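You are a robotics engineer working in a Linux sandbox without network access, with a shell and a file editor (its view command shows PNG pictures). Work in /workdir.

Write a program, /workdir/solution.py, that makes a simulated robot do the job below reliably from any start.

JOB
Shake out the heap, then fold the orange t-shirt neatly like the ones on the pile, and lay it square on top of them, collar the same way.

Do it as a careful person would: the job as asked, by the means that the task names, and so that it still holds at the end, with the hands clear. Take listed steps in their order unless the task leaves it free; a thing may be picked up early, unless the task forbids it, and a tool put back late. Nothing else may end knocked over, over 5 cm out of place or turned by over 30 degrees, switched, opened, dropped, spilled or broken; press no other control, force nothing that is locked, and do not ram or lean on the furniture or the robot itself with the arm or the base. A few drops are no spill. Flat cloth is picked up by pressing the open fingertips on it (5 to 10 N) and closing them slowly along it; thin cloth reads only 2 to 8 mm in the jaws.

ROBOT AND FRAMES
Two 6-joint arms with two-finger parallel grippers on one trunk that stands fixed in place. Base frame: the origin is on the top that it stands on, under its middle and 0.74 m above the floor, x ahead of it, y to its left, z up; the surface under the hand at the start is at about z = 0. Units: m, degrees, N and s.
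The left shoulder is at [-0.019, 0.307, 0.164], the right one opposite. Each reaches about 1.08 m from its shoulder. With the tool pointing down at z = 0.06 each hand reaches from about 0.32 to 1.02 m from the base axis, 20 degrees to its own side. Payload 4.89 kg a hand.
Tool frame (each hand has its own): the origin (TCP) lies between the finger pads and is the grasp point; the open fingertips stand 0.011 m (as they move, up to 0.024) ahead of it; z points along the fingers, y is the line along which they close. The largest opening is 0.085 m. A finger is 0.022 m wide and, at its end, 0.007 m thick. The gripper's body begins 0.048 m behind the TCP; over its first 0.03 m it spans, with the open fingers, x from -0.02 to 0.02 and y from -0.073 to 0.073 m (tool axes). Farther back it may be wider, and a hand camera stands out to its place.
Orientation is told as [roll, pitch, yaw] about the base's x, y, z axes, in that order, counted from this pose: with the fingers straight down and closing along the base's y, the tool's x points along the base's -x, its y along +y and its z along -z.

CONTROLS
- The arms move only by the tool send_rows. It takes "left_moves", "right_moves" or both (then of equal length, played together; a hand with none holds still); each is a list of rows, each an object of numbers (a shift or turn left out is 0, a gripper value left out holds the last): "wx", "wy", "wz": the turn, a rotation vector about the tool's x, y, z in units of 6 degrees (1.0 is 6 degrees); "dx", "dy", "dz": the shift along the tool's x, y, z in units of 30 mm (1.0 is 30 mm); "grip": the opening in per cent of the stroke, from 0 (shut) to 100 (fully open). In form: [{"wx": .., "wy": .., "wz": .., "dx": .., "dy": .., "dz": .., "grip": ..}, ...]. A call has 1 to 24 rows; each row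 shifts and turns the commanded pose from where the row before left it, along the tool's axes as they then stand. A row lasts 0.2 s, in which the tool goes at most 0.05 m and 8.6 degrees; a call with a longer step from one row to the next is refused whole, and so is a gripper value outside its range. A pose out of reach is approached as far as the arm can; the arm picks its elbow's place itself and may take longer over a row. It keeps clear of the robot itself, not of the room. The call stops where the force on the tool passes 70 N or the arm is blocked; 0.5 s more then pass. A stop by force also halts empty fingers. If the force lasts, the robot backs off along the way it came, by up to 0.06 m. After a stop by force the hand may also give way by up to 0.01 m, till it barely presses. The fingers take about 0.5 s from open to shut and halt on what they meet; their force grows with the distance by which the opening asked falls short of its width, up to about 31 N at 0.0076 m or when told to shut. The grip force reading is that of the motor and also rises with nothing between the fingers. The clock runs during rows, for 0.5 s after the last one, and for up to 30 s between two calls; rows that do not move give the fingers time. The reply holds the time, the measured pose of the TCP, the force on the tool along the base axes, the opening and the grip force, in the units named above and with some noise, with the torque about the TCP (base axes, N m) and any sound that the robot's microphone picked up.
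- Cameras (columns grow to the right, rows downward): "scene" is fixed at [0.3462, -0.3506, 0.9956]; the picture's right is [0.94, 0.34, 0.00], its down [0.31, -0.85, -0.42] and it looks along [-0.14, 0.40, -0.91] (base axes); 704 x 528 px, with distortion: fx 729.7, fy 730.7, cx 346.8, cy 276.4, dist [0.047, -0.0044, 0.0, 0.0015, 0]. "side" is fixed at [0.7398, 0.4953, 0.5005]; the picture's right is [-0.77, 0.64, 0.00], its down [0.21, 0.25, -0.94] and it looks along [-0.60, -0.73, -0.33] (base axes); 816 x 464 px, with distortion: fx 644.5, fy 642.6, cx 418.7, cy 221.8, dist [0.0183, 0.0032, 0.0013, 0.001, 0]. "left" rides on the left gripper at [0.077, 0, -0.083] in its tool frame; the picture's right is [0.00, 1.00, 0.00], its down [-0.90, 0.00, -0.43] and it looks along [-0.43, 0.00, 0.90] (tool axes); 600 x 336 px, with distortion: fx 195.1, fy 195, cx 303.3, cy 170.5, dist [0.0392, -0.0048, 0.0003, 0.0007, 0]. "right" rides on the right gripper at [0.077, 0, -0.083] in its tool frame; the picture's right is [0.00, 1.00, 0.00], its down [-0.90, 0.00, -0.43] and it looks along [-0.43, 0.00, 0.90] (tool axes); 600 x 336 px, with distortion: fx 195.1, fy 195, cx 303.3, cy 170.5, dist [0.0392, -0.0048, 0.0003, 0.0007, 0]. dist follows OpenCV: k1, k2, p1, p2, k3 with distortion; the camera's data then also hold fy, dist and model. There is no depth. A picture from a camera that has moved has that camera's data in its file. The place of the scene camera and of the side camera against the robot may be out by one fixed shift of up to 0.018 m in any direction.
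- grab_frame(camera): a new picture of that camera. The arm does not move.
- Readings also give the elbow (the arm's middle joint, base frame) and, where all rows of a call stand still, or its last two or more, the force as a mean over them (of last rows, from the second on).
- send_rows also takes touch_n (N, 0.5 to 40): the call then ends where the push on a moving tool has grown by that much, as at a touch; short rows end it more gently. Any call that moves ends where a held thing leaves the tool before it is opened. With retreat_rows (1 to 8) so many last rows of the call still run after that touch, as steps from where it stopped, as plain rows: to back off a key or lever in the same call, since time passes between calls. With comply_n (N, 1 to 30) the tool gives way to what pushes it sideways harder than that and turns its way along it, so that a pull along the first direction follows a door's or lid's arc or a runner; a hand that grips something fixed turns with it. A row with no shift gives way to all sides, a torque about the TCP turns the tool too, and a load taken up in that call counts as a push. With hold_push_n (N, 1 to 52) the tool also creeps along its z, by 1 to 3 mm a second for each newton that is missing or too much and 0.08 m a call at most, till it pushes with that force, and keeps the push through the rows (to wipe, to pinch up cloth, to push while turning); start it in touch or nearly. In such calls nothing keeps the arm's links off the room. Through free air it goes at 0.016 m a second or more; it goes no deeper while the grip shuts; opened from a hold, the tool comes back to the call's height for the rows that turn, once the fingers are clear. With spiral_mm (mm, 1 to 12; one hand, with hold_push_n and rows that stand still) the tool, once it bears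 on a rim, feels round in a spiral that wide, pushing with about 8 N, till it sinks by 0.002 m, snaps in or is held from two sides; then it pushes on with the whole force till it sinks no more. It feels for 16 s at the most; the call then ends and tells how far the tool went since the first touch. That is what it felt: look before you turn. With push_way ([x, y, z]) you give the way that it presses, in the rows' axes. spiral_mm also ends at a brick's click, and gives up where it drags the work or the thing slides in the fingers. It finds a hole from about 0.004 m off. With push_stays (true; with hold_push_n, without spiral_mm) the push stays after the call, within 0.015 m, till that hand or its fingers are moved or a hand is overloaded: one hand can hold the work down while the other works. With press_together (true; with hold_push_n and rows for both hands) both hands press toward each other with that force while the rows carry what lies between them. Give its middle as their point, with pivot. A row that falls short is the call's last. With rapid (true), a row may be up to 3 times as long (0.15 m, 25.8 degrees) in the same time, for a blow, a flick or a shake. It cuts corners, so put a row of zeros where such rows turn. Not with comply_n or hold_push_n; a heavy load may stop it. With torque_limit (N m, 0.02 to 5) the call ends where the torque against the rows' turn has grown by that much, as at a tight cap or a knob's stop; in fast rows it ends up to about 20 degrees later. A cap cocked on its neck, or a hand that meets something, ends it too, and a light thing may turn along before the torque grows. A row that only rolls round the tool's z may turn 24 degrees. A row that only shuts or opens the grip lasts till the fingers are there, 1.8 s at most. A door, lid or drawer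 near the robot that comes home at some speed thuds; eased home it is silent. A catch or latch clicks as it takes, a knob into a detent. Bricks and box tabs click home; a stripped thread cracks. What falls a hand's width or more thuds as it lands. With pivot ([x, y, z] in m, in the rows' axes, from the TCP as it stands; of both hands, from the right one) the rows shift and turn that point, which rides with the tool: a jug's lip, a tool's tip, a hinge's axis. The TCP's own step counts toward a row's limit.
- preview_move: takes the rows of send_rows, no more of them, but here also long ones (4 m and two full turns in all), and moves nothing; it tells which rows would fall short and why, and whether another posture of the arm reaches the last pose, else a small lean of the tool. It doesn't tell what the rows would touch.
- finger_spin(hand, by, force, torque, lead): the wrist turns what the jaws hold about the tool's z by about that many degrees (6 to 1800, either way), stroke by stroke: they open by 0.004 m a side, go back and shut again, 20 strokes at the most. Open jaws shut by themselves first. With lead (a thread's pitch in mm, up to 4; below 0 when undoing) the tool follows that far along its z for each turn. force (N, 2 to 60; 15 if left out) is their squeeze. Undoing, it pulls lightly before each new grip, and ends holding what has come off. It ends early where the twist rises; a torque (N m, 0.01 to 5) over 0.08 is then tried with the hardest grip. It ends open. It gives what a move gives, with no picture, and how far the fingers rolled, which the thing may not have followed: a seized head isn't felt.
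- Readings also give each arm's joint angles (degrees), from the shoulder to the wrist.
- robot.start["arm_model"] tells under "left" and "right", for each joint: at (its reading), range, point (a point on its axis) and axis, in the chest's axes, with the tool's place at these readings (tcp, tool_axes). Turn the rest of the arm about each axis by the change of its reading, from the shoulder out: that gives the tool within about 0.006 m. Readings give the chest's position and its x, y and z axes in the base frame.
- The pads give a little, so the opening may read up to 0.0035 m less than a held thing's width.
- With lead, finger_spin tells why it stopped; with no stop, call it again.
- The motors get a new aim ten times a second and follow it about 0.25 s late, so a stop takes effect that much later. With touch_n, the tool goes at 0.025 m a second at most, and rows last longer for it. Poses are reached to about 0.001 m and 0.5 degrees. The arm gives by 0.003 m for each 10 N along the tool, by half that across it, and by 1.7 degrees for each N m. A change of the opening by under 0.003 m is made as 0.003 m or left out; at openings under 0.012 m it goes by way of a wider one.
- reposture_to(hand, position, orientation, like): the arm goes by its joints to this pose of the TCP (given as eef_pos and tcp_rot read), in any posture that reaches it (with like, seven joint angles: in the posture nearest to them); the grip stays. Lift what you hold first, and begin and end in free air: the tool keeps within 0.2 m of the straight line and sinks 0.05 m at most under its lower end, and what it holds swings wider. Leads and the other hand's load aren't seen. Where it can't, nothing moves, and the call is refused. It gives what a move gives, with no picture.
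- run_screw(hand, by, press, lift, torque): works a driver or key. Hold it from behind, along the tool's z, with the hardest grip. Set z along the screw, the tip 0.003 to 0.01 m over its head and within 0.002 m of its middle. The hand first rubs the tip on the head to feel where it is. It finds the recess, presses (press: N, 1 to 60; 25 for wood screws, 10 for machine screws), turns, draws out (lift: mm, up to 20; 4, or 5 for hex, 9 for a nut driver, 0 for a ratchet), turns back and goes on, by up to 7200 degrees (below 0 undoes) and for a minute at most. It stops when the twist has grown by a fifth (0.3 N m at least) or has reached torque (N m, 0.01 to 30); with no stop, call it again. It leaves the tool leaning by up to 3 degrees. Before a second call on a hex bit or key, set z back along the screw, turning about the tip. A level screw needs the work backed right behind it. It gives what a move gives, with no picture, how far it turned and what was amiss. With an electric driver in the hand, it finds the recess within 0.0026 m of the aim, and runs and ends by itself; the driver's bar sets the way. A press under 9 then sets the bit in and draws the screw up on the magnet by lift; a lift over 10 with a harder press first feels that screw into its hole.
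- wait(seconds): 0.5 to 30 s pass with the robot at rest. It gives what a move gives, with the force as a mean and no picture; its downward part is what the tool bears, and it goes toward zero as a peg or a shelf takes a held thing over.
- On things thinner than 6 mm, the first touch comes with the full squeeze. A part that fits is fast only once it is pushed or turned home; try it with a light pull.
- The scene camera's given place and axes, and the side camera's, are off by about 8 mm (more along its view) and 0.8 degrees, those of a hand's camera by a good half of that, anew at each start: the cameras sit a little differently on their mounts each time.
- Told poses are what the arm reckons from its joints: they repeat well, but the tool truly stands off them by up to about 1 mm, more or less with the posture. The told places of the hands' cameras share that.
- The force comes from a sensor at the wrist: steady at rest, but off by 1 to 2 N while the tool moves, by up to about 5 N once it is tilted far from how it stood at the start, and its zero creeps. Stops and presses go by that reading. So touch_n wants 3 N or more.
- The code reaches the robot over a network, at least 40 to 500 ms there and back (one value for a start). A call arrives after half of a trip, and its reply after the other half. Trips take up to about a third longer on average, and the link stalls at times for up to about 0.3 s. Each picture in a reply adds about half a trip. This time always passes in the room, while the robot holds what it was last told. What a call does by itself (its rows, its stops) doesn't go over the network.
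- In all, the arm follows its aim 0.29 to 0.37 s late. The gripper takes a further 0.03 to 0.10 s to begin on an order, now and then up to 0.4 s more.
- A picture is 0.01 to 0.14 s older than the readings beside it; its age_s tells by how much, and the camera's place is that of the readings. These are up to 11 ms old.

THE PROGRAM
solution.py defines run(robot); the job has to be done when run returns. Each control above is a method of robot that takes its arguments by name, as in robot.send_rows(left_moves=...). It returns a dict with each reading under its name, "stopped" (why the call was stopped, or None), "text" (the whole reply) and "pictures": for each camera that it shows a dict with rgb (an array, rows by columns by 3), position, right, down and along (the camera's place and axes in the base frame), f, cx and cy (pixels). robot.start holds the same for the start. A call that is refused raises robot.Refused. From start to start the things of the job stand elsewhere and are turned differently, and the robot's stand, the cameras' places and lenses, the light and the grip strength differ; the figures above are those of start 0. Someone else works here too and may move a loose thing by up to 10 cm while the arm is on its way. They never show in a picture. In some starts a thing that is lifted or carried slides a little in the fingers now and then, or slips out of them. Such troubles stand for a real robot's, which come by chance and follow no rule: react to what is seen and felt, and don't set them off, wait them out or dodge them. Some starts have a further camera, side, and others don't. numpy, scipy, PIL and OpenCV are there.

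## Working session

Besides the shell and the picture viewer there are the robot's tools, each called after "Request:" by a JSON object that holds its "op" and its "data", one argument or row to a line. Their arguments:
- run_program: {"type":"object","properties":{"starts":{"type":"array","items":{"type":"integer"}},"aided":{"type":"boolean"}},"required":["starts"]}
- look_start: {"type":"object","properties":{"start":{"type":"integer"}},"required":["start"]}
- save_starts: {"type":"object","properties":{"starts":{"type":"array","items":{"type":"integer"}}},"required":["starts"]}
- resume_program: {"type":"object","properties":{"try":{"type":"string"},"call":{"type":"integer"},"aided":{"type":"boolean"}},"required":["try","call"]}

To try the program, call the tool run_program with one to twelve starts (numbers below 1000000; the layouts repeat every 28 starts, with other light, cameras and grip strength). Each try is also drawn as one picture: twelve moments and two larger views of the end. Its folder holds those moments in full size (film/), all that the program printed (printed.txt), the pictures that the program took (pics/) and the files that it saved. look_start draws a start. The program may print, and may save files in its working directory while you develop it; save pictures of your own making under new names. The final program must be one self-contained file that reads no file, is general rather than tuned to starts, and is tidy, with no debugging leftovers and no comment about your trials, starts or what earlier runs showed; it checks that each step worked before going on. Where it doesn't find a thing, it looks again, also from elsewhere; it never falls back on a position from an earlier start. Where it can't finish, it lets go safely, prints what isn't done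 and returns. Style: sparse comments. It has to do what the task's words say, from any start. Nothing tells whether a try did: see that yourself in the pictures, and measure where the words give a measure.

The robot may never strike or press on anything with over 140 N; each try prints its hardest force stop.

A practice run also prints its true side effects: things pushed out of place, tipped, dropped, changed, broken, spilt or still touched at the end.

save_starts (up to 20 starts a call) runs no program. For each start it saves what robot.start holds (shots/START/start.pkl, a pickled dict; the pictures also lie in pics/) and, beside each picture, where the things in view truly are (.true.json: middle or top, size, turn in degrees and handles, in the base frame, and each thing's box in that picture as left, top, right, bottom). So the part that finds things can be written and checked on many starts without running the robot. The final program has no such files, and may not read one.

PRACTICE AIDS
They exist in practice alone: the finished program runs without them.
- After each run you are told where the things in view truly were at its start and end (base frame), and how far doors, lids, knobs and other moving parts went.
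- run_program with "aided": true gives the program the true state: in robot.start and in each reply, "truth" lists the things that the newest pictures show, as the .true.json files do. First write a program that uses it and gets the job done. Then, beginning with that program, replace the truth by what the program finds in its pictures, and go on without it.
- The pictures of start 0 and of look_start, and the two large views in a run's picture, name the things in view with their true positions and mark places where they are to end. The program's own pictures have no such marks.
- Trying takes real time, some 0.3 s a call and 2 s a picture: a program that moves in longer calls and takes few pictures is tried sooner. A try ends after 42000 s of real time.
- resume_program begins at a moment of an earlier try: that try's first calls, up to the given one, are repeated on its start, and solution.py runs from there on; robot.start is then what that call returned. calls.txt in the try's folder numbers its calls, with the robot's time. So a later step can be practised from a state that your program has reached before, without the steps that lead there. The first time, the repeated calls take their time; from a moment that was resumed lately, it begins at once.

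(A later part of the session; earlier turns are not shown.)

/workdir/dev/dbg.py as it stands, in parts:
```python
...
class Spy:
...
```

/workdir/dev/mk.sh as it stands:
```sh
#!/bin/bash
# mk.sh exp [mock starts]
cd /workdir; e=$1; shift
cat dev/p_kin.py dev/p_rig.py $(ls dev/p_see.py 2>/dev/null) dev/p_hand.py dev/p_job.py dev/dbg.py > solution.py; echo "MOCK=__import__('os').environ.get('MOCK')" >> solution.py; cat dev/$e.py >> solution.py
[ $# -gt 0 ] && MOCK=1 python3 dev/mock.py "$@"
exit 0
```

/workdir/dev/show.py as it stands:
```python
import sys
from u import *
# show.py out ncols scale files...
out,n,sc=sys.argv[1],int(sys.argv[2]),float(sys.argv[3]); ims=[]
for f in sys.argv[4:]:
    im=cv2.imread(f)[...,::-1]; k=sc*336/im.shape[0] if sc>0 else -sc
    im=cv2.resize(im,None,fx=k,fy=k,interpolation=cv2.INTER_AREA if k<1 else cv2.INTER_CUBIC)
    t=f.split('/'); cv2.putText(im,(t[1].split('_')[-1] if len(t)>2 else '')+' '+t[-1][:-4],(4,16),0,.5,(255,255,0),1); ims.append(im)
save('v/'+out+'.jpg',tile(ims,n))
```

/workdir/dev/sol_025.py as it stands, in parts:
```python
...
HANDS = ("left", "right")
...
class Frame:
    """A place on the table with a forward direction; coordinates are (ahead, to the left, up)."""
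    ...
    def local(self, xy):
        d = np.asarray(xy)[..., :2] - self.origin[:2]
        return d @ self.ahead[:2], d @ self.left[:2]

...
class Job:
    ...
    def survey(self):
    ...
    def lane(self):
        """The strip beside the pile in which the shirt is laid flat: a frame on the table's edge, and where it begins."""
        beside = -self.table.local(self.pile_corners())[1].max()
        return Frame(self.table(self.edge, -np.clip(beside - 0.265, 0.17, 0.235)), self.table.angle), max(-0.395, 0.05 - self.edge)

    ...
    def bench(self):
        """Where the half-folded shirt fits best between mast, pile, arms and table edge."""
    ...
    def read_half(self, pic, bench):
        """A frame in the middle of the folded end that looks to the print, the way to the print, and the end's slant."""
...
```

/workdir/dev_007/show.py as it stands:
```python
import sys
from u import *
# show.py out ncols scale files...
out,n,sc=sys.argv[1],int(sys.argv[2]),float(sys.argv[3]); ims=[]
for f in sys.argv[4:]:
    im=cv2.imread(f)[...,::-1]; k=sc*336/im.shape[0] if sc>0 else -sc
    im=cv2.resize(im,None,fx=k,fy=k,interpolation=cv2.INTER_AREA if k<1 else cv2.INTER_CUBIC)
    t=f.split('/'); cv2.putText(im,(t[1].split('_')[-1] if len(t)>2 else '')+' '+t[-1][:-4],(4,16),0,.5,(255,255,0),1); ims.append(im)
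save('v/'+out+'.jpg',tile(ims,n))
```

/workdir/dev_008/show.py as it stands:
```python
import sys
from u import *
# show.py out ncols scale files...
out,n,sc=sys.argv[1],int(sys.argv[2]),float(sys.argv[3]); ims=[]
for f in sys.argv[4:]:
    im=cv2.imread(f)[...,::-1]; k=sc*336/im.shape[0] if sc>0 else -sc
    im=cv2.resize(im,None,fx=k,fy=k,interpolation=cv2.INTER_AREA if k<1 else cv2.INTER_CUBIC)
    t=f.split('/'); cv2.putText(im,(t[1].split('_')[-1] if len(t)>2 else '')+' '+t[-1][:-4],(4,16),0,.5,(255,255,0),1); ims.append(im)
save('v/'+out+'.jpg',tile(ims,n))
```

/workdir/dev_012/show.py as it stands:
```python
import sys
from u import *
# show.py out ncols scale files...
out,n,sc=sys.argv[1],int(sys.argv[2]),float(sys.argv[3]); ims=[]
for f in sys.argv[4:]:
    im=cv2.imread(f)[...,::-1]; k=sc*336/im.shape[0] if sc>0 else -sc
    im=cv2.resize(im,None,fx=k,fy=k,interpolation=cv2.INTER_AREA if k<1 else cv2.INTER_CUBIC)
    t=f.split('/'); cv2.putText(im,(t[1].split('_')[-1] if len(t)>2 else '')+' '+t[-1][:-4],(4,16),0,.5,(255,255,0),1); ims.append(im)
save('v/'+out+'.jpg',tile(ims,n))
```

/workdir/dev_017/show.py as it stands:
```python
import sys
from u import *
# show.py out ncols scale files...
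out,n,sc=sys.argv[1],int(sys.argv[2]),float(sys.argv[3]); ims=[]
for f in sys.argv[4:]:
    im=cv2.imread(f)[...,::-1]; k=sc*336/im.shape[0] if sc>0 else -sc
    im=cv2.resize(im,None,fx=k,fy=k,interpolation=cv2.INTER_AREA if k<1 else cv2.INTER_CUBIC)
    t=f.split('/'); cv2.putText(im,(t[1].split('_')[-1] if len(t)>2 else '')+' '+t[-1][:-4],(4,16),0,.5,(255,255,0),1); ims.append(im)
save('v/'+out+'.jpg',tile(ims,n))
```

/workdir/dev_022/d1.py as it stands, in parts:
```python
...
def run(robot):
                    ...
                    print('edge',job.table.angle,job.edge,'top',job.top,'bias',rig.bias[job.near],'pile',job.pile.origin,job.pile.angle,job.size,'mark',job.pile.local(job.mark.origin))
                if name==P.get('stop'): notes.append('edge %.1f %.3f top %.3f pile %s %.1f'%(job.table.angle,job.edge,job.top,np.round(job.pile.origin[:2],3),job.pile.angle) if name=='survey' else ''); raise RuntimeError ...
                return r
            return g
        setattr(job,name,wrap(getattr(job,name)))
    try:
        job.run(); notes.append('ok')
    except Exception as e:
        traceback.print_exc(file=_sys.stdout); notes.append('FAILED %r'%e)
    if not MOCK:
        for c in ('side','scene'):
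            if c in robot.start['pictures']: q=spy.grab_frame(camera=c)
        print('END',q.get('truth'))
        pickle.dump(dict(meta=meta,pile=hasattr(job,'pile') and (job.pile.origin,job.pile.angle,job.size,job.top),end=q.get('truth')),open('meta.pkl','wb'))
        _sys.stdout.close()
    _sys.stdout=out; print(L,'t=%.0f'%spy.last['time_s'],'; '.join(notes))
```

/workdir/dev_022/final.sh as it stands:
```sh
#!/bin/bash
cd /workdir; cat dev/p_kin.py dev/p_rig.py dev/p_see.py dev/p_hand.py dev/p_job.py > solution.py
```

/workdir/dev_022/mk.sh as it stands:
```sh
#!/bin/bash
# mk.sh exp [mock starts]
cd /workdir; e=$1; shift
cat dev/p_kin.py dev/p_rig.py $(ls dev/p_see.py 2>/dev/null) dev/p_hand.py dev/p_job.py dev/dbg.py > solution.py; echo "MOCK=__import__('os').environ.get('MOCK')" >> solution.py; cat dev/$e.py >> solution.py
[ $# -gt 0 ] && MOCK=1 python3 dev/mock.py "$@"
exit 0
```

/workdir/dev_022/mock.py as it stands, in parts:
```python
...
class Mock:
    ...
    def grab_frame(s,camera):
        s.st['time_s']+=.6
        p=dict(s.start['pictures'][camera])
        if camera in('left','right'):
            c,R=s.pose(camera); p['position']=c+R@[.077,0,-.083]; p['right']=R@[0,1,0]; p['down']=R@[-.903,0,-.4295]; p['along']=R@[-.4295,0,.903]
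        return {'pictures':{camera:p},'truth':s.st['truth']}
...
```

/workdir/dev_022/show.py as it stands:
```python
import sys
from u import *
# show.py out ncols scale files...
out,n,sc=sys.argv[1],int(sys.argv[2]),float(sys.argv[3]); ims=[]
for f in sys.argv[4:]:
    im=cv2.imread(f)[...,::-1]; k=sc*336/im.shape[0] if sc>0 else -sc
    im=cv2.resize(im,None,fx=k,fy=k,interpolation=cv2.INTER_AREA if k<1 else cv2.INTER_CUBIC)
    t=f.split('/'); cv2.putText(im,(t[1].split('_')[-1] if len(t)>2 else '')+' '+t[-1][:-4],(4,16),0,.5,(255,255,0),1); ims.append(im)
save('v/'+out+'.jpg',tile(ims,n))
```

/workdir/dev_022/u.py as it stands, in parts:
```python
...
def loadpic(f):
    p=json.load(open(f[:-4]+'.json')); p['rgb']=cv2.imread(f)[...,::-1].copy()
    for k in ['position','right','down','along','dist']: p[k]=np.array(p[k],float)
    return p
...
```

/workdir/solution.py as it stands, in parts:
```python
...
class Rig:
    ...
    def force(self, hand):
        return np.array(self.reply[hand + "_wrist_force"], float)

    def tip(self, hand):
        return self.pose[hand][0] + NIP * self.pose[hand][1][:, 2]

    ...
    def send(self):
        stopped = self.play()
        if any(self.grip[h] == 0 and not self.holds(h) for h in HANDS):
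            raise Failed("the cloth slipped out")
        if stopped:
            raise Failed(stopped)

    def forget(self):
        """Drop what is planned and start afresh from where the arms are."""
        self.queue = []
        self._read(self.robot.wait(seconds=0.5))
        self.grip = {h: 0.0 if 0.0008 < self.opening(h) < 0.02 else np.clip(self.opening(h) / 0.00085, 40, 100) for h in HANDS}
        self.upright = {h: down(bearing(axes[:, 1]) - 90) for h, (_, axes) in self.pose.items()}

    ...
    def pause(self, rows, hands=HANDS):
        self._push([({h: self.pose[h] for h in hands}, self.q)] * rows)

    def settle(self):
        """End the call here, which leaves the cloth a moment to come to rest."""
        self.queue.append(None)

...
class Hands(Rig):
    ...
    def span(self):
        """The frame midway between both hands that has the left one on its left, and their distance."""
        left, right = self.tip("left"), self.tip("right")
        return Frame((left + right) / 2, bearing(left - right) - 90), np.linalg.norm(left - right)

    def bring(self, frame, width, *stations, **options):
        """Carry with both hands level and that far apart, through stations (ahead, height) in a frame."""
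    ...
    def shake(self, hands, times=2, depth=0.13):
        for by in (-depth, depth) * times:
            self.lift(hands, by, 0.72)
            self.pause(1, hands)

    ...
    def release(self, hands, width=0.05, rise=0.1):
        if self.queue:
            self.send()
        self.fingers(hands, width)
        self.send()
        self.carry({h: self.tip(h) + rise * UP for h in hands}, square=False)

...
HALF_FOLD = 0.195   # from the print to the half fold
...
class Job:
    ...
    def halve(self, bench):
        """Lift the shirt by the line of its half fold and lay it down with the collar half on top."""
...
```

View /workdir/v/a.jpg

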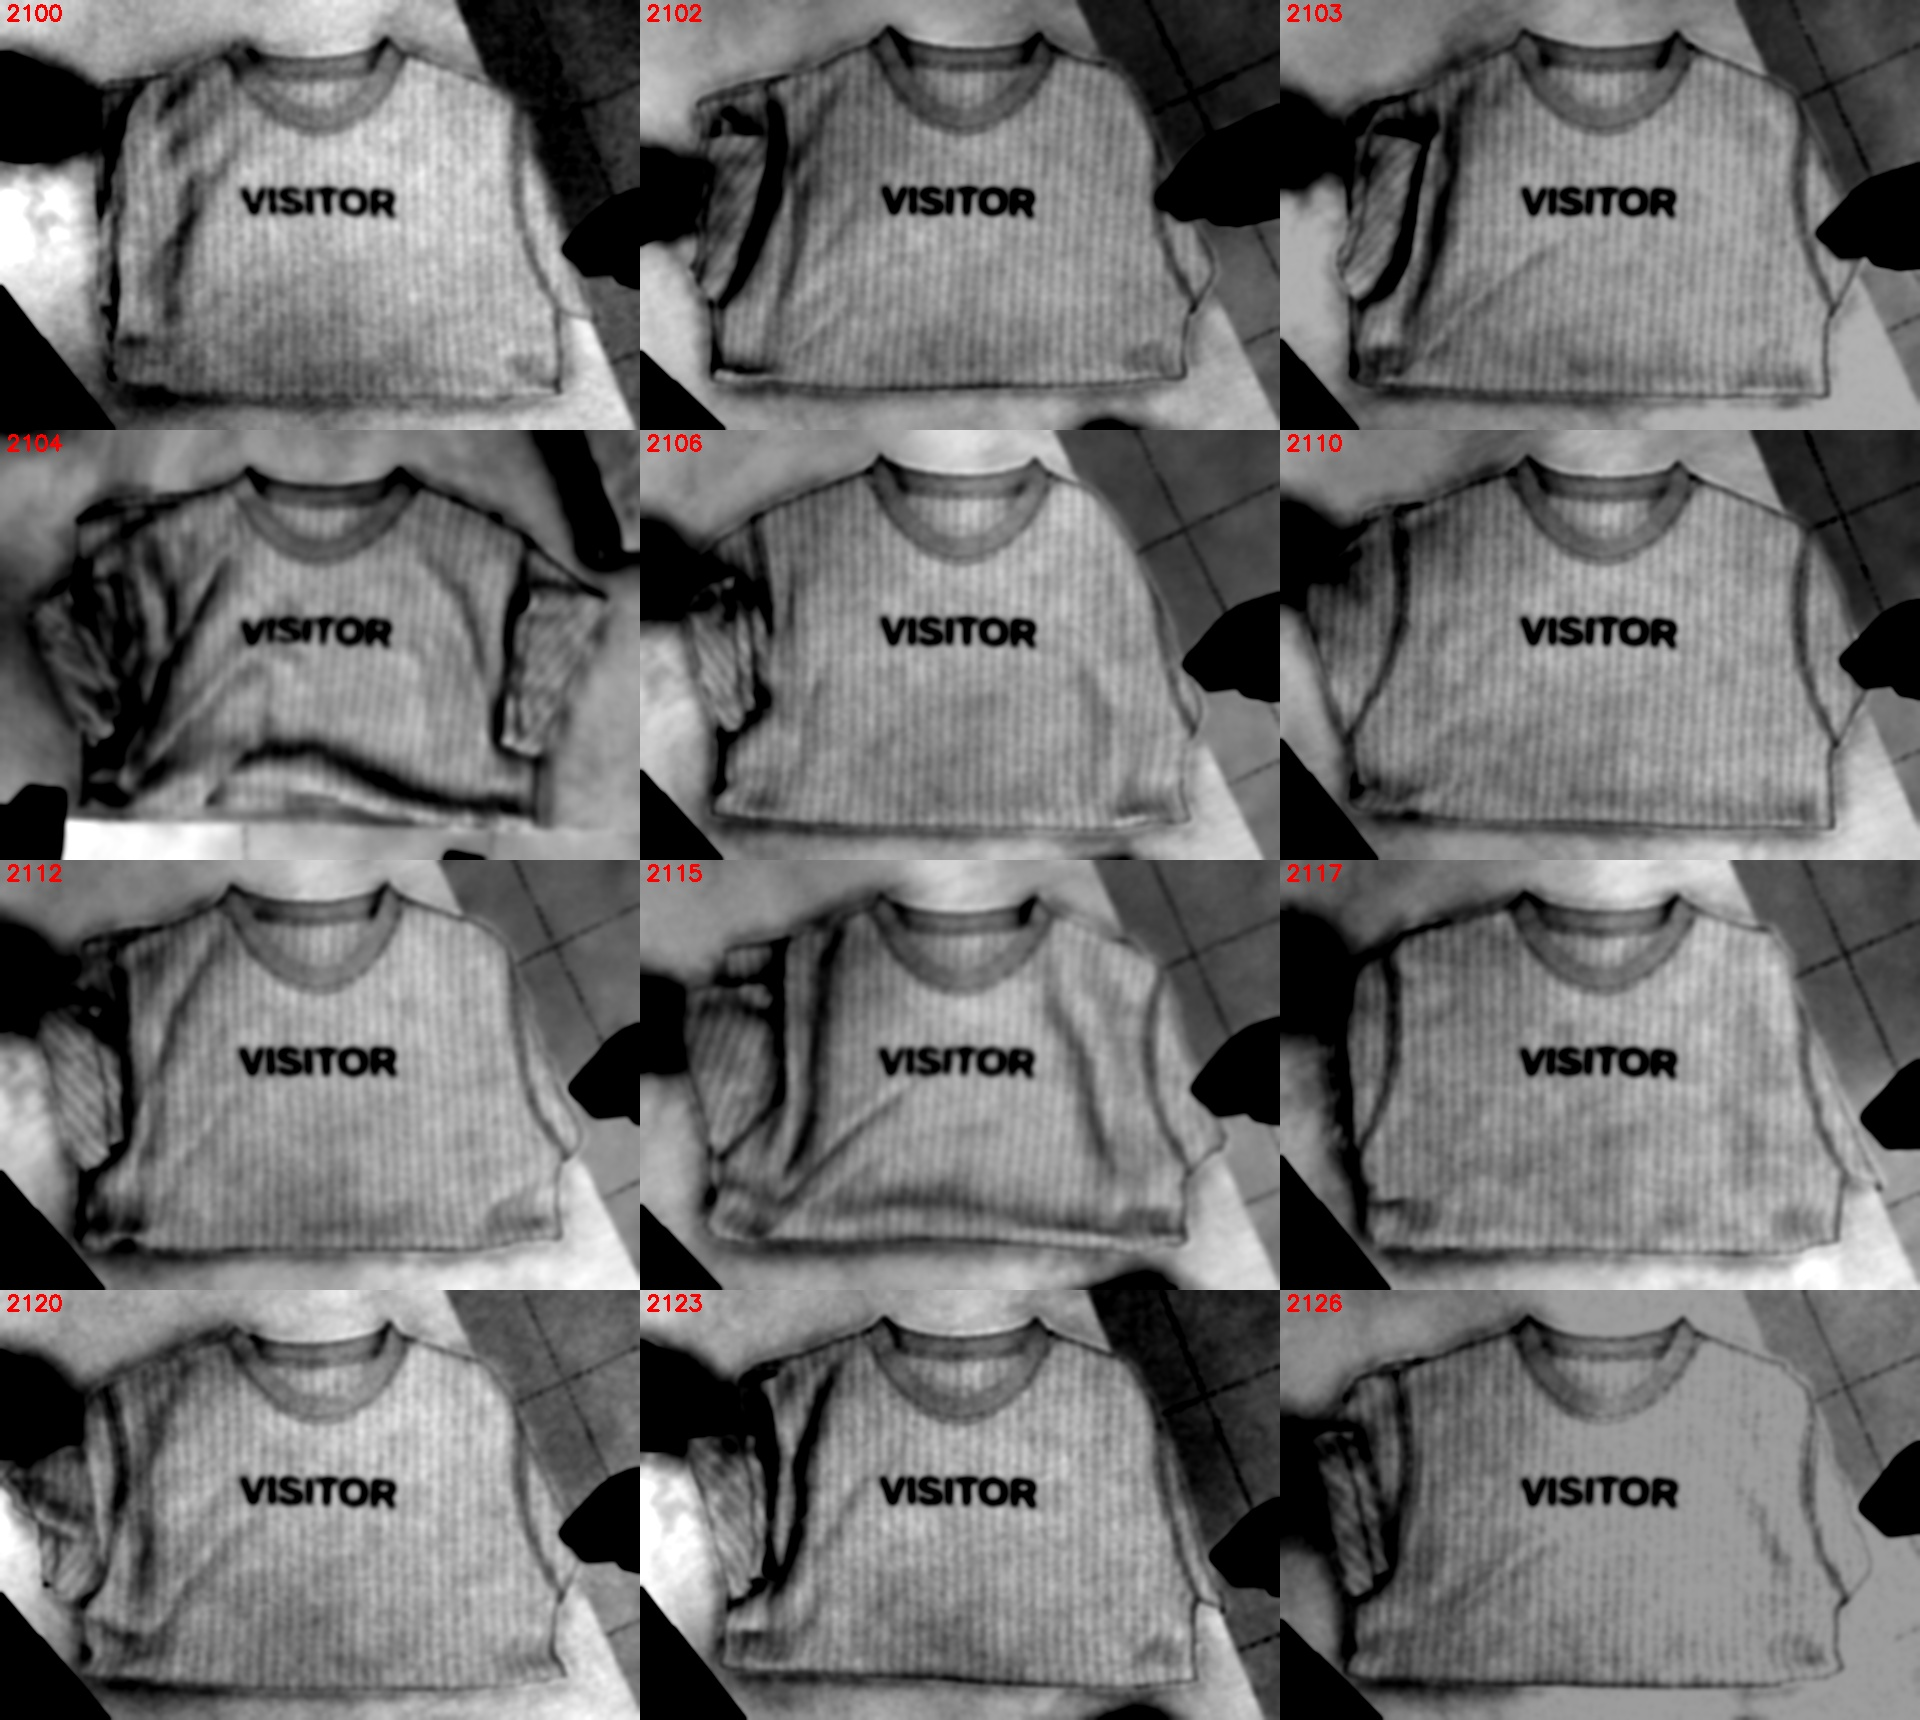

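View /workdir/v/b.jpg

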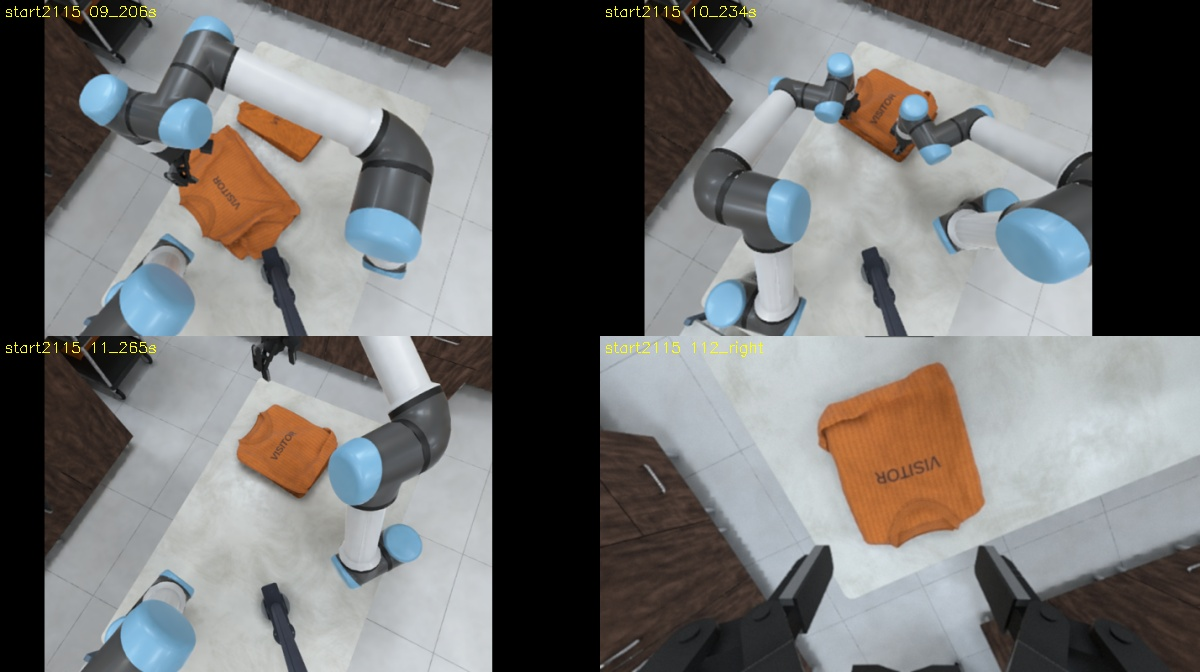

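```bash
cd /workdir && cat > dev/hb.py <<'EOF'
import sys; sys.path.insert(0,'dev')
from t8 import *
from mock import Mock
# hb.py run starts : replay the survey; where the half fold lay in the bench frame; writes dev/rs_START.py
S={}; exec(open('dev/sol_025.py').read(),S)
for s in sys.argv[2].split(','):
    d=f'runs/{sys.argv[1]}_start{s}'; L=int(s)%28; near='left' if L==4 else 'right'
    P={h:[loadpic(f) for f in sorted(glob.glob(d+f'/pics/*_{h}.png'))][1:] for h in HANDS}
    m=Mock(L,S); m.grab_frame=lambda camera: {'pictures':{camera:P[camera].pop(0)}}
    j=S['Job'](m); j.survey(); b=j.bench(); lane,_=j.lane()
    F=lambda f:'Frame((%.5f,%.5f),%.3f)'%(*f.origin[:2],f.angle)
    open(f'dev/rs_{s}.py','w').write(f"""def restore{s}(job):
    job.edge={j.edge:.4f}; job.side={j.side}; job.near='{j.near}'; job.table=Frame((0,0),{j.table.angle:.2f},job.side); job.middle=job.table(job.edge-.245,-.235); job.front=Frame(job.middle,0); job.rig.rim=job.table.ahead,job.edge
    job.top={j.top:.4f}; job.level=.0395; job.rig.bias[job.near]=np.array({[round(float(x),5) for x in j.rig.bias[near]]}); job.pile={F(j.pile)}; job.size=np.array({[round(float(x),4) for x in j.size]}); job.mark={F(j.mark)}; job.held={j.held}
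""")
    t=[l.split() for l in open(d+'/calls.txt')]; lat=np.median([float(y[1])-float(x[1]) for x,y in zip(t,t[1:]) if y[3]=='grab_frame'])
    for k,p in enumerate(P[near]):
        if L!=4 and k!=len(P[near])-2: continue
        if np.linalg.norm(p['position'][:2]-b(.17)[:2])>.2 or abs(p['position'][2]-.5)>.02: continue
        try: h,tp,sl=j.read_half(p,b)
        except S['Failed']: continue
        print(s,k,'lat %.2f'%lat,'bench',np.round(b.origin[:2],2),b.angle,'fold at %.3f %.3f'%b.local(h.origin),'turn %.1f'%(h.angle-b.angle),'to_print %.3f'%tp,'print at %.3f'%b.local(h(tp))[0],flush=True)
EOF
python3 dev/hb.py 025 2100,2102,2103,2106,2110,2112,2126 & python3 dev/hb.py 025 2115,2117,2120,2123,2104; wait; grep -n grab runs/025_start2104/calls.txt | head -24 | tr '\n' ' '; ls runs/025_start2104/pics/*_left.png | head -20 | tr '\n' ' '
```

```text
2100 6 lat 0.10 bench [ 0.39 -0.14] 110.0 fold at -0.012 0.010 turn 2.2 to_print 0.197 print at 0.185
2115 8 lat 0.30 bench [ 0.38 -0.09] 110.0 fold at 0.002 -0.011 turn -0.9 to_print 0.182 print at 0.185
2117 6 lat 0.10 bench [ 0.39 -0.14] 110.0 fold at -0.015 0.005 turn 0.5 to_print 0.192 print at 0.177
2102 8 lat 0.10 bench [ 0.37 -0.07] 110.0 fold at 0.000 -0.011 turn 0.3 to_print 0.188 print at 0.188
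2120 6 lat 0.10 bench [ 0.39 -0.14] 110.0 fold at -0.019 0.007 turn 0.2 to_print 0.199 print at 0.180
2103 8 lat 0.10 bench [ 0.4  -0.12] 110.0 fold at 0.002 -0.007 turn -0.5 to_print 0.194 print at 0.196
2123 6 lat 0.10 bench [ 0.39 -0.14] 110.0 fold at -0.007 0.005 turn 0.4 to_print 0.191 print at 0.184
2106 6 lat 0.10 bench [ 0.39 -0.13] 110.0 fold at -0.010 -0.012 turn -1.5 to_print 0.198 print at 0.188
2110 8 lat 0.30 bench [ 0.4  -0.12] 110.0 fold at -0.011 -0.004 turn 1.1 to_print 0.194 print at 0.183
2104 7 lat 0.10 bench [ 0.52 -0.1 ] 134.0 fold at 0.002 -0.023 turn 1.8 to_print 0.186 print at 0.188
2112 6 lat 0.10 bench [ 0.39 -0.14] 110.0 fold at -0.010 0.003 turn -0.6 to_print 0.190 print at 0.180
2104 31 lat 0.10 bench [ 0.52 -0.1 ] 134.0 fold at 0.014 -0.021 turn 1.4 to_print 0.178 print at 0.192
2126 8 lat 0.40 bench [ 0.37 -0.07] 111.0 fold at -0.015 -0.008 turn -0.5 to_print 0.195 print at 0.180
2:2 1.7 s grab_frame 3:3 1.8 s grab_frame 5:5 5.8 s grab_frame 7:7 7.9 s grab_frame 9:9 14.3 s grab_frame 13:13 24.6 s grab_frame 15:15 29.5 s grab_frame 22:22 54.6 s grab_frame 32:32 81.4 s grab_frame 33:33 81.5 s grab_frame 37:37 91.1 s grab_frame 46:46 116.9 s grab_frame 47:47 117.0 s grab_frame 51:51 124.9 s grab_frame 57:57 148.3 s grab_frame 64:64 170.5 s grab_frame 72:72 200.0 s grab_frame 74:74 204.9 s grab_frame 89:89 263.0 s grab_frame 91:91 266.6 s grab_frame 94:94 271.9 s grab_frame 102:102 300.0 s grab_frame 106:106 315.2 s grab_frame 113:113 332.9 s grab_frame runs/025_start2104/pics/000_left.png runs/025_start2104/pics/002_left.png runs/025_start2104/pics/006_left.png runs/025_start2104/pics/008_left.png runs/025_start2104/pics/011_left.png runs/025_start2104/pics/016_left.png runs/025_start2104/pics/019_left.png runs/025_start2104/pics/043_left.png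 runs/025_start2104/pics/062_left.png runs/025_start2104/pics/076_left.png runs/025_start2104/pics/085_left.png runs/025_start2104/pics/096_left.png runs/025_start2104/pics/098_left.png runs/025_start2104/pics/118_left.png runs/025_start2104/pics/120_left.png runs/025_start2104/pics/123_left.png runs/025_start2104/pics/133_left.png runs/025_start2104/pics/138_left.png runs/025_start2104/pics/146_left.png runs/025_start2104/pics/165_left.png 
```

```bash
cd /workdir && R=runs/025_start2104/pics; ls $R/*_left.png | tail -6 | tr '\n' ' '; python3 dev/show.py b 3 1.1 $R/085_left.png $R/098_left.png $R/118_left.png $(ls $R/*_left.png | tail -4 | sed -n '1p;3p;4p') runs/025_start2115/pics/079_right.png runs/025_start2115/pics/093_right.png runs/025_start2104/film/10_814s.png $(ls runs/025_start2110/pics/*_right.png | tail -4 | sed -n '1p;3p') runs/025_start2104/film/05_196s.png
```

```text
runs/025_start2104/pics/316_left.png runs/025_start2104/pics/320_left.png runs/025_start2104/pics/328_left.png runs/025_start2104/pics/336_left.png runs/025_start2104/pics/338_left.png runs/025_start2104/pics/355_left.png 
```

View /workdir/v/b.jpg

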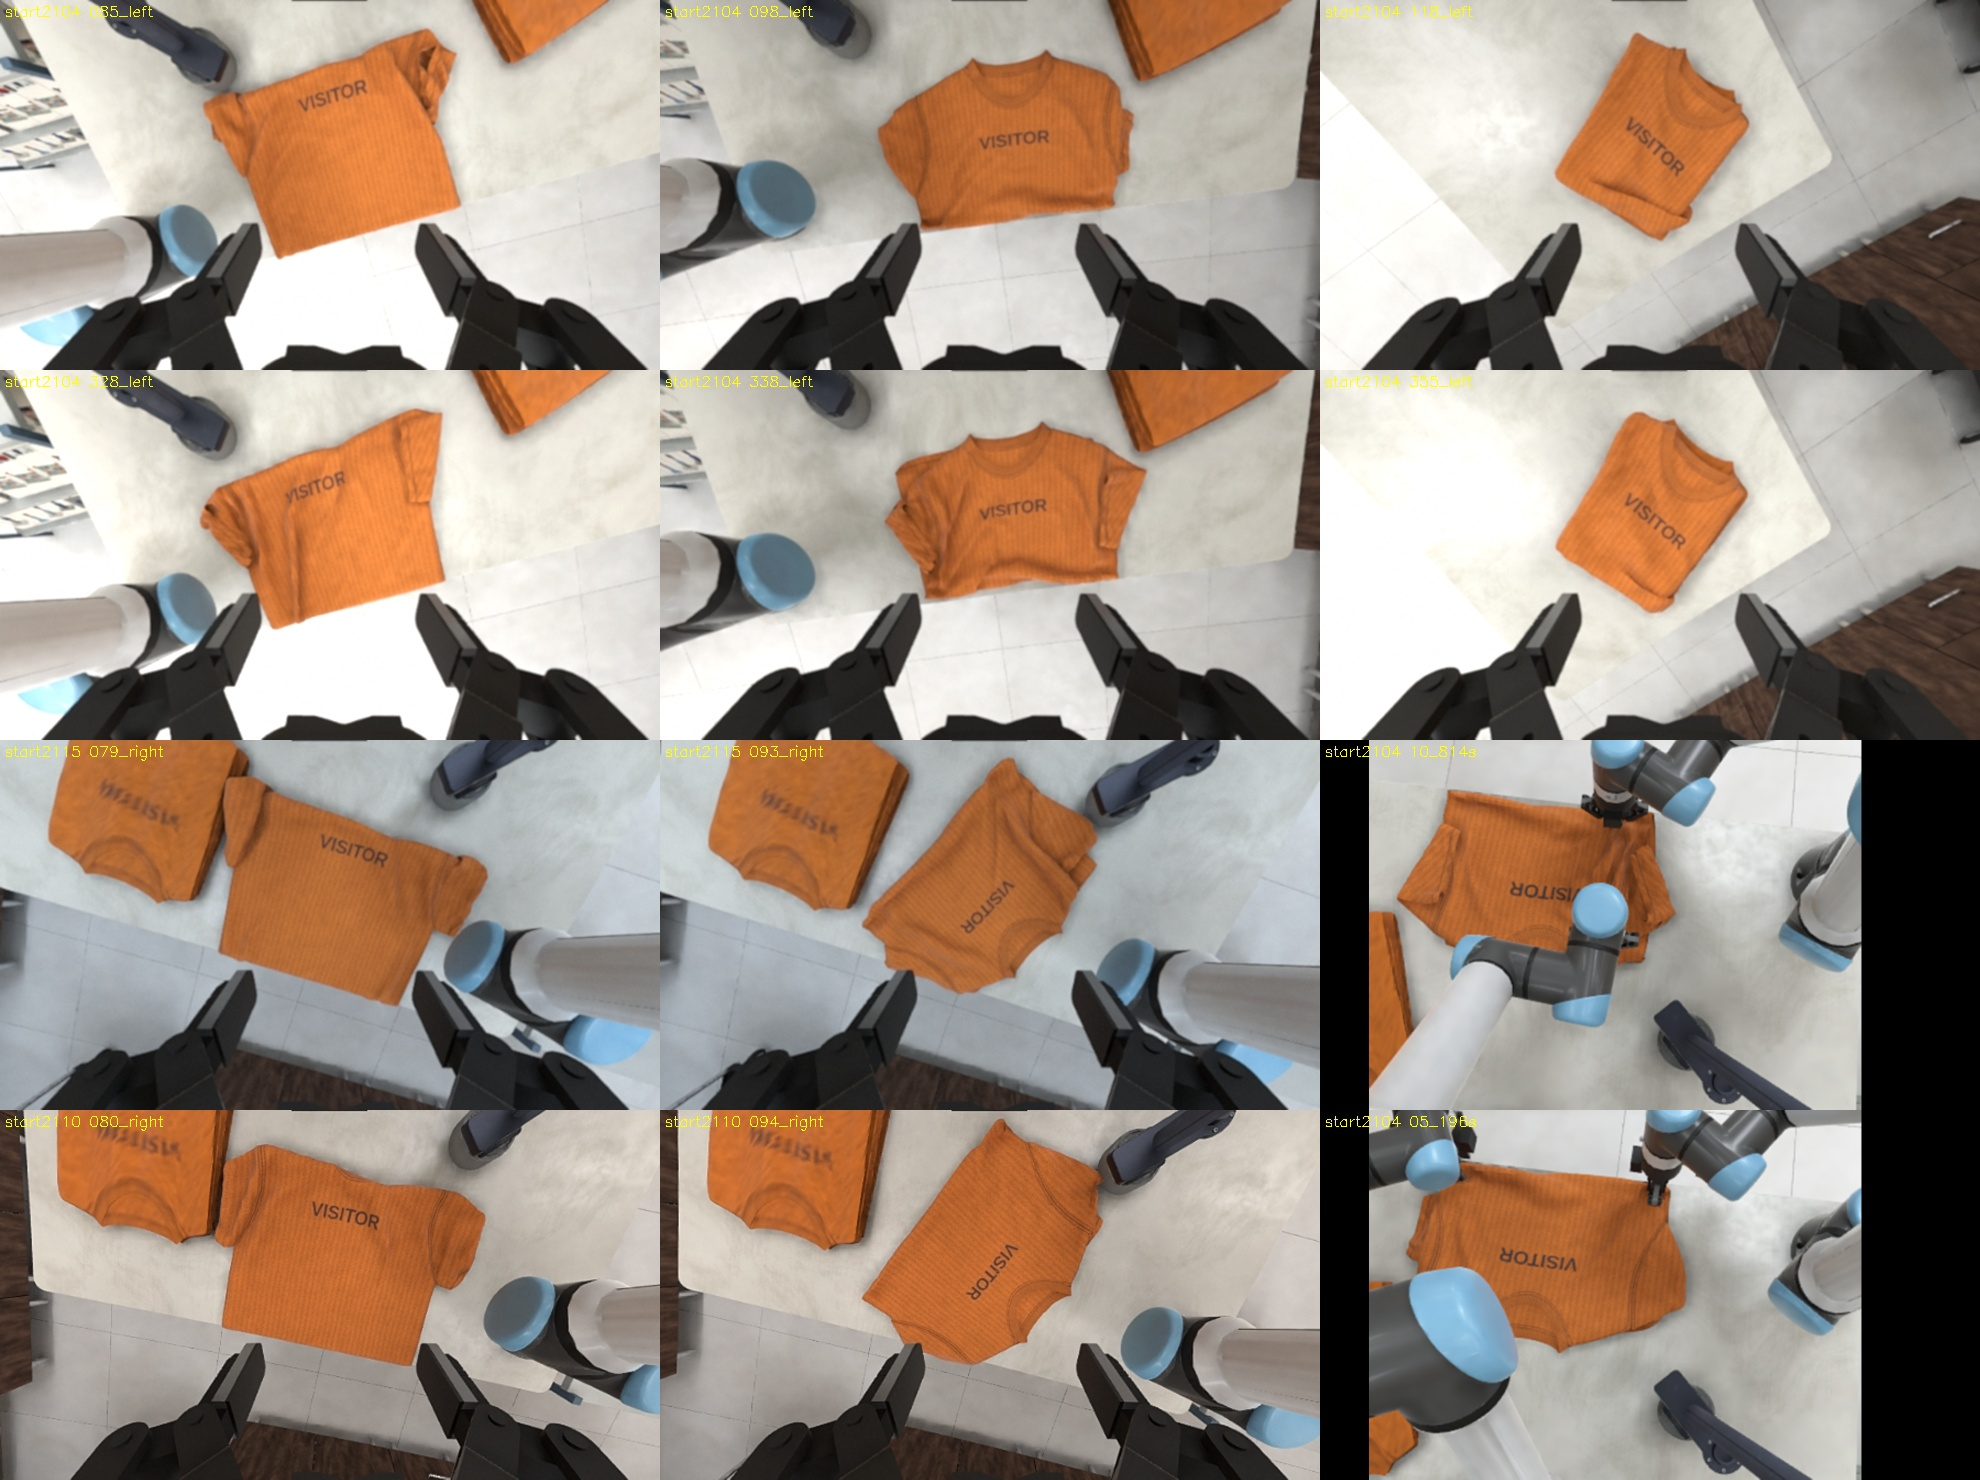

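```bash
cd /workdir && cat dev/dbg.py dev/rv.py; sed -n 62,76p runs/025_start2104/calls.txt; cat dev/mock.py | head -70
```

```text
import time as _time, sys as _sys
class Spy:
    def __init__(s,r): s.r=r; s.start=r.start; s.Refused=r.Refused; s.t0=_time.time(); s.n=0; s.last=r.start; s.tr=None; s._truth(r.start,False)
    def _truth(s,q,show=True):
        for t in q.get('truth') or []:
            if t['name'].startswith('orange'):
                s.tr=t
                if show: print('      T',t['own_corners'],t['neck'],'open',t['lies_open'],'top',t['top_z'])
    def __getattr__(s,name):
        def f(**kw):
            q=getattr(s.r,name)(**kw); s.n+=1
            if 'time_s' in q:
                s.last=q
                n=len(kw.get('left_moves') or kw.get('right_moves') or [])
                print('%3d %s%d%s t=%.1f r=%.0f'%(s.n,name[:4],n,''.join(' '+k[:5] for k in kw if 'moves' not in k),q['time_s'],_time.time()-s.t0),q['stopped'] or '',*['|%s %.3f %.3f %.3f F%.1f,%.1f,%.1f o%.1f'%(h[0],*q[h+'_eef_pos'],*q[h+'_wrist_force'],1000*q[h+'_opening']) for h in HANDS],'open',[t.get('lies_open') for t in q.get('truth') or []][:1],flush=True)
                ex=[l for l in q['text'].split('\n') if l and not l.startswith(('time_s','left','right','chest'))]
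                if ex: print('      X',ex)
                s._truth(q,False)
            else:
                print('%3d %s %s'%(s.n,name,kw.get('camera','')),flush=True); s._truth(q,kw.get('camera')!='side')
            return q
        return f
def layout(robot):
    for t in robot.start.get('truth') or []:
        if tuple(t['centre'][:2]) in PILES: return PILES[tuple(t['centre'][:2])]
PILES={(0.578, -0.368): 0, (0.548, -0.406): 1, (0.589, -0.248): 2, (0.565, -0.341): 3, (0.441, 0.491): 4, (0.593, -0.359): 5, (0.549, -0.305): 6, (0.61, -0.35): 7, (0.588, -0.411): 8, (0.601, -0.354): 9, (0.55, -0.34): 10, (0.558, -0.395): 11, (0.548, -0.371): 12, (0.559, -0.296): 13, (0.576, -0.345): 14, (0.573, -0.236): 15, (0.607, -0.373): 16, (0.555, -0.355): 17, (0.587, -0.366): 18, (0.571, -0.303): 19, (0.58, -0.344): 20, (0.559, -0.315): 21, (0.575, -0.382): 22, (0.574, -0.291): 23, (0.577, -0.398): 24, (0.521, -0.393): 25, (0.578, -0.254): 26, (0.566, -0.374): 27}

YAWS={0: -49.0, 1: -34.0, 2: -30.0, 3: -45.0, 4: 67.0, 5: -23.0, 6: -55.0, 7: -43.0, 8: -42.0, 9: -48.0, 10: -47.0, 11: -44.0, 12: -23.0, 13: -36.0, 14: -35.0, 15: -52.0, 16: -34.0, 17: -26.0, 18: -24.0, 19: -42.0, 20: -32.0, 21: -34.0, 22: -51.0, 23: -50.0, 24: -35.0, 25: -37.0, 26: -33.0, 27: -46.0}
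import sys,glob,json,pickle
from u import *
# rv.py run start : crops of all scene/side pictures of a resumed try + final top view
ims=[]
for d in sys.argv[1:]:
    d='runs/'+d; M=pickle.load(open(d+'/meta.pkl','rb')); p=M['pile'][0]+[0,0,.1]
    for c in ('scene','side'):
        for f in sorted(glob.glob(f'{d}/pics/*_{c}.png'))[-4:]:
            im=cv2.imread(f)[...,::-1]; m=json.load(open(f[:-3]+'json')); m['rgb']=im; m.setdefault('f',m.get('fx'))
            u,v=project(m,p[None,None]); u,v=int(u.ravel()[0]),int(v.ravel()[0]); r=int(m['f']*.34/np.linalg.norm(p-np.array(m['position'])))
            pad=cv2.copyMakeBorder(im,600,600,600,600,0); cr=cv2.resize(pad[600+v-int(r*.75):600+v+int(r*.75),600+u-r:600+u+r],(400,300),interpolation=cv2.INTER_AREA); cv2.putText(cr,d[5:8]+' '+f.split('/')[-1][:-4],(5,20),0,.6,(255,0,0),2); ims.append(cr)
save('v/a.jpg',tile(ims,4))
62 166.5 s send_rows
63 170.5 s send_rows
64 170.5 s grab_frame
65 175.1 s send_rows
66 183.0 s send_rows
67 186.2 s send_rows
68 189.3 s send_rows
69 192.8 s send_rows
70 196.1 s send_rows
71 199.9 s send_rows
72 200.0 s grab_frame
73 204.8 s send_rows
74 204.9 s grab_frame
75 210.1 s send_rows
76 218.0 s send_rows
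import pickle,sys,numpy as np
from scipy.spatial.transform import Rotation
class Mock:
    class Refused(Exception): pass
    def __init__(s,i,G):
        s.start=pickle.load(open(f'/workdir/shots/{i}/start.pkl','rb')); s.G=G
        import json
        s.start['truth']=json.load(open(f'/workdir/shots/{i}/pics/000_scene.true.json'))['things']
        s.arm={h:G['Arm'](s.start['arm_model'][h],np.array(s.start['chest position'])) for h in G['HANDS']}
        s.st=dict(s.start); s.st['text']=''
        s.hook=None
    def pose(s,h): return np.array(s.st[h+'_eef_pos']),Rotation.from_euler('xyz',s.st[h+'_tcp_rot'],degrees=True).as_matrix()@np.diag([-1.,1,-1])
    def send_rows(s,**kw):
        st=dict(s.st); k=3 if kw.get('rapid') else 1
        for h in ('left','right'):
            rows=kw.get(h+'_moves')
            if not rows: continue
            assert len(rows)<=24
            n=len(rows); p,R=s.pose(h)
            for r in rows:
                d=np.array([r.get(a,0) for a in('dx','dy','dz')])*.03; w=np.array([r.get(a,0) for a in('wx','wy','wz')])*6
                assert np.linalg.norm(d)<=.05*k and np.linalg.norm(w)<=8.6*k,(h,d,w,k)
                p=p+R@d; R=R@Rotation.from_rotvec(w,degrees=True).as_matrix()
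                q=s.arm[h].solve(p,R,0); assert q is not None,(h,p)
                if 'grip' in r:
                    assert 0<=r['grip']<=100
                    st[h+'_opening']=max(r["grip"]*.00085,.006)
            st[h+'_eef_pos']=list(p); st[h+'_tcp_rot']=list(Rotation.from_matrix(R@np.diag([-1.,1,-1])).as_euler('xyz',degrees=True)); st[h+'_joint angles']=list(np.insert(q,2,0))
        st['time_s']+=n*.2+.9; s.st=st
        if s.hook: s.hook(s)
        return s.st
    def wait(s,seconds):
        s.st=dict(s.st); s.st['time_s']+=seconds+.4; return s.st
    def grab_frame(s,camera):
        s.st['time_s']+=.6
        p=dict(s.start['pictures'][camera])
        if camera in('left','right'):
            c,R=s.pose(camera); p['position']=c+R@[.077,0,-.083]; p['right']=R@[0,1,0]; p['down']=R@[-.903,0,-.4295]; p['along']=R@[-.4295,0,.903]
        return {'pictures':{camera:p},'truth':s.st['truth']}
if __name__=='__main__':
    G={}; exec(compile(open('/workdir/solution.py').read(),'solution.py','exec'),G)
    for i in sys.argv[1:]: G['run'](Mock(int(i),G))
```

```bash
cd /workdir && cat dev/rs_2104.py dev/rs_2115.py > dev/r3.py && cat >> dev/r3.py <<'EOF'
def run(robot):
    import pickle,traceback
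    out=_sys.stdout; _sys.stdout=open('log.txt','w')
    spy=Spy(robot); job=Job(spy); rig=job.rig; notes=[]
    restore2104(job); rig.forget()
    def snap(*cams):
        rig.send()
        for c in cams: spy.grab_frame(camera=c)
    bench=job.bench(); back,hang=Frame(bench.origin,bench.angle+180),HALF_FOLD+.16
    def note(tag):
        rig.send(); t=spy.tr; P=np.array(t['own_corners'][:2]+[t['neck']]+[rig.tip(h) for h in HANDS]); a,b=back.local(P)
        notes.append('%s '%tag+' '.join('%s(%.3f %.3f %.3f)'%(n,x,y,z) for n,x,y,z in zip('hHNLR',a,b,P[:,2]))+' top %.3f pull %.1f'%(t['top_z'],(rig.force('right')-rig.force('left'))@back.left/2))
    def lay(tag,width=.39,wait=0,drag=0.):
        rig.bring(rig.span()[0], width, (-0.01, 0.08), (-0.03, hang + 0.08), speed=0.3, square=False)
        rig.settle()
        rig.bring(back, width, (-0.2, hang + 0.1), speed=0.3, square=False)
        rig.shake(HANDS, 1, 0.08)
        rig.bring(back, width, (-hang - 0.04, hang + 0.04), square=False)
        note(tag+' hang')
        if wait: rig.pause(wait); note(tag+' wait'); snap('scene','side')
        rig.bring(back, width, (-hang - 0.01-drag, hang - 0.01+drag/3), (-0.22-drag, 0.22), (-0.1-drag, 0.11), (-0.035-drag, 0.025), (-0.012, 0.012), speed=0.2, square=False)
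        note(tag+' laid'); snap('scene','side')
    try:
        lay('base'); lay('wait',wait=8); lay('drag',wait=8,drag=.03); lay('wide',width=.41)
        rig.release(HANDS,.04); snap('scene','side')
    except Exception as e:
        traceback.print_exc(file=_sys.stdout); notes.append('FAILED %r'%e)
    _sys.stdout.close(); _sys.stdout=out; print('\n'.join(notes))
EOF
dev/mk.sh r3
cat > dev/mk_r.py <<'EOF'
import sys; sys.path.insert(0,'dev')
from mock import *
G={}; exec(compile(open('/workdir/solution.py').read(),'solution.py','exec'),G)
s=sys.argv[1]; m=Mock(int(s)%28,G); j=G['Job'](m); G['restore'+s](j); lane,_=j.lane(); c=G['Frame'](lane(-.11),lane.angle)
m.start['pictures'].setdefault('side',m.start['pictures']['scene'])
j.read_flat=lambda *a: c
class Stop(Exception): pass
p0=j.rig.pinch
def p(*a,**k): p0(*a,**k); raise Stop
j.rig.pinch=p
try: j.halve(j.bench())
except Stop: pass
m.start=dict(m.st); import os; os.chdir('/tmp'); G['run'](m)
EOF
MOCK=1 python3 dev/mk_r.py 2104
```

```text
base hang h(-0.499 -0.071 0.004) H(-0.395 -0.042 0.002) N(-0.295 -0.091 0.005) L(-0.395 0.195 0.395) R(-0.395 -0.195 0.395) top 0.144 pull 0.0
base laid h(-0.499 -0.071 0.004) H(-0.395 -0.042 0.002) N(-0.295 -0.091 0.005) L(-0.012 0.195 0.012) R(-0.012 -0.195 0.012) top 0.144 pull 0.0
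wait hang h(-0.499 -0.071 0.004) H(-0.395 -0.042 0.002) N(-0.295 -0.091 0.005) L(-0.395 0.195 0.395) R(-0.395 -0.195 0.395) top 0.144 pull 0.0
wait wait h(-0.499 -0.071 0.004) H(-0.395 -0.042 0.002) N(-0.295 -0.091 0.005) L(-0.395 0.195 0.395) R(-0.395 -0.195 0.395) top 0.144 pull 0.0
wait laid h(-0.499 -0.071 0.004) H(-0.395 -0.042 0.002) N(-0.295 -0.091 0.005) L(-0.012 0.195 0.012) R(-0.012 -0.195 0.012) top 0.144 pull 0.0
drag hang h(-0.499 -0.071 0.004) H(-0.395 -0.042 0.002) N(-0.295 -0.091 0.005) L(-0.395 0.195 0.395) R(-0.395 -0.195 0.395) top 0.144 pull 0.0
drag wait h(-0.499 -0.071 0.004) H(-0.395 -0.042 0.002) N(-0.295 -0.091 0.005) L(-0.395 0.195 0.395) R(-0.395 -0.195 0.395) top 0.144 pull 0.0
drag laid h(-0.499 -0.071 0.004) H(-0.395 -0.042 0.002) N(-0.295 -0.091 0.005) L(-0.012 0.195 0.012) R(-0.012 -0.195 0.012) top 0.144 pull 0.0
wide hang h(-0.499 -0.071 0.004) H(-0.395 -0.042 0.002) N(-0.295 -0.091 0.005) L(-0.395 0.205 0.395) R(-0.395 -0.205 0.395) top 0.144 pull 0.0
wide laid h(-0.499 -0.071 0.004) H(-0.395 -0.042 0.002) N(-0.295 -0.091 0.005) L(-0.012 0.205 0.012) R(-0.012 -0.205 0.012) top 0.144 pull 0.0
```

Request:
{"op": "resume_program", "data": {
  "try": "025_start2104",
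  "call": 66,
  "aided": true
}}

```text
start 2104: the program ran to its end; ended at 234 s after 31 calls; force stops 0; side effects: none; picture: runs/026_start2104/film.png
truly, at the start (base frame, m): orange t-shirt middle [0.194, 0.149, 0.044], its own corners (two of the hem, then the upper outer ends) [[0.122, 0.21, 0.004], [0.215, 0.155, 0.002], [0.048, 0.117, 0.012], [0.187, 0.24, 0.001]], the middle of its top edge [0.249, 0.049, 0.005], 12% lying open; folded orange t-shirt middle [0.441, 0.491, 0.029], turned 67.0 degrees; folded orange t-shirt middle [0.442, 0.491, 0.009], turned 64.0 degrees
truly, at the end (base frame, m): orange t-shirt middle [0.418, 0.016, 0.006], its own corners (two of the hem, then the upper outer ends) [[0.159, -0.072, 0.002], [0.478, 0.267, 0.004], [0.566, 0.233, 0.013], [0.176, -0.115, 0.001]], the middle of its top edge [0.304, 0.159, 0.004], 50% lying open
base hang h(-0.350 -0.234 0.091) H(-0.343 0.203 0.071) N(-0.428 0.023 0.057) L(-0.394 0.194 0.395) R(-0.395 -0.195 0.396) top 0.411 pull 0.6
base laid h(-0.247 -0.228 0.002) H(-0.263 0.212 0.003) N(-0.341 0.022 0.002) L(-0.014 0.196 0.013) R(-0.011 -0.193 0.014) top 0.039 pull 0.0
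wait hang h(-0.377 -0.232 0.088) H(-0.367 0.203 0.071) N(-0.424 0.022 0.054) L(-0.395 0.194 0.393) R(-0.395 -0.197 0.394) top 0.408 pull 0.8
wait wait h(-0.357 -0.233 0.090) H(-0.350 0.202 0.072) N(-0.404 0.023 0.053) L(-0.394 0.194 0.393) R(-0.394 -0.197 0.393) top 0.408 pull 0.7
wait laid h(-0.270 -0.230 0.002) H(-0.278 0.209 0.004) N(-0.341 0.027 0.002) L(-0.013 0.196 0.014) R(-0.013 -0.193 0.014) top 0.031 pull 0.3
drag hang h(-0.379 -0.235 0.090) H(-0.368 0.211 0.071) N(-0.413 0.022 0.054) L(-0.394 0.196 0.393) R(-0.395 -0.196 0.395) top 0.409 pull 1.1
drag wait h(-0.359 -0.237 0.092) H(-0.364 0.213 0.072) N(-0.403 0.022 0.053) L(-0.394 0.196 0.393) R(-0.395 -0.196 0.395) top 0.409 pull 1.1
drag laid h(-0.277 -0.243 0.002) H(-0.297 0.226 0.015) N(-0.334 0.027 0.004) L(-0.011 0.194 0.015) R(-0.011 -0.196 0.014) top 0.030 pull 0.0
wide hang h(-0.388 -0.242 0.089) H(-0.386 0.223 0.068) N(-0.428 0.022 0.060) L(-0.395 0.205 0.394) R(-0.395 -0.205 0.395) top 0.409 pull 1.1
wide laid h(-0.272 -0.241 0.002) H(-0.295 0.225 0.004) N(-0.337 0.024 0.004) L(-0.013 0.206 0.013) R(-0.013 -0.204 0.013) top 0.026 pull 0.6
```

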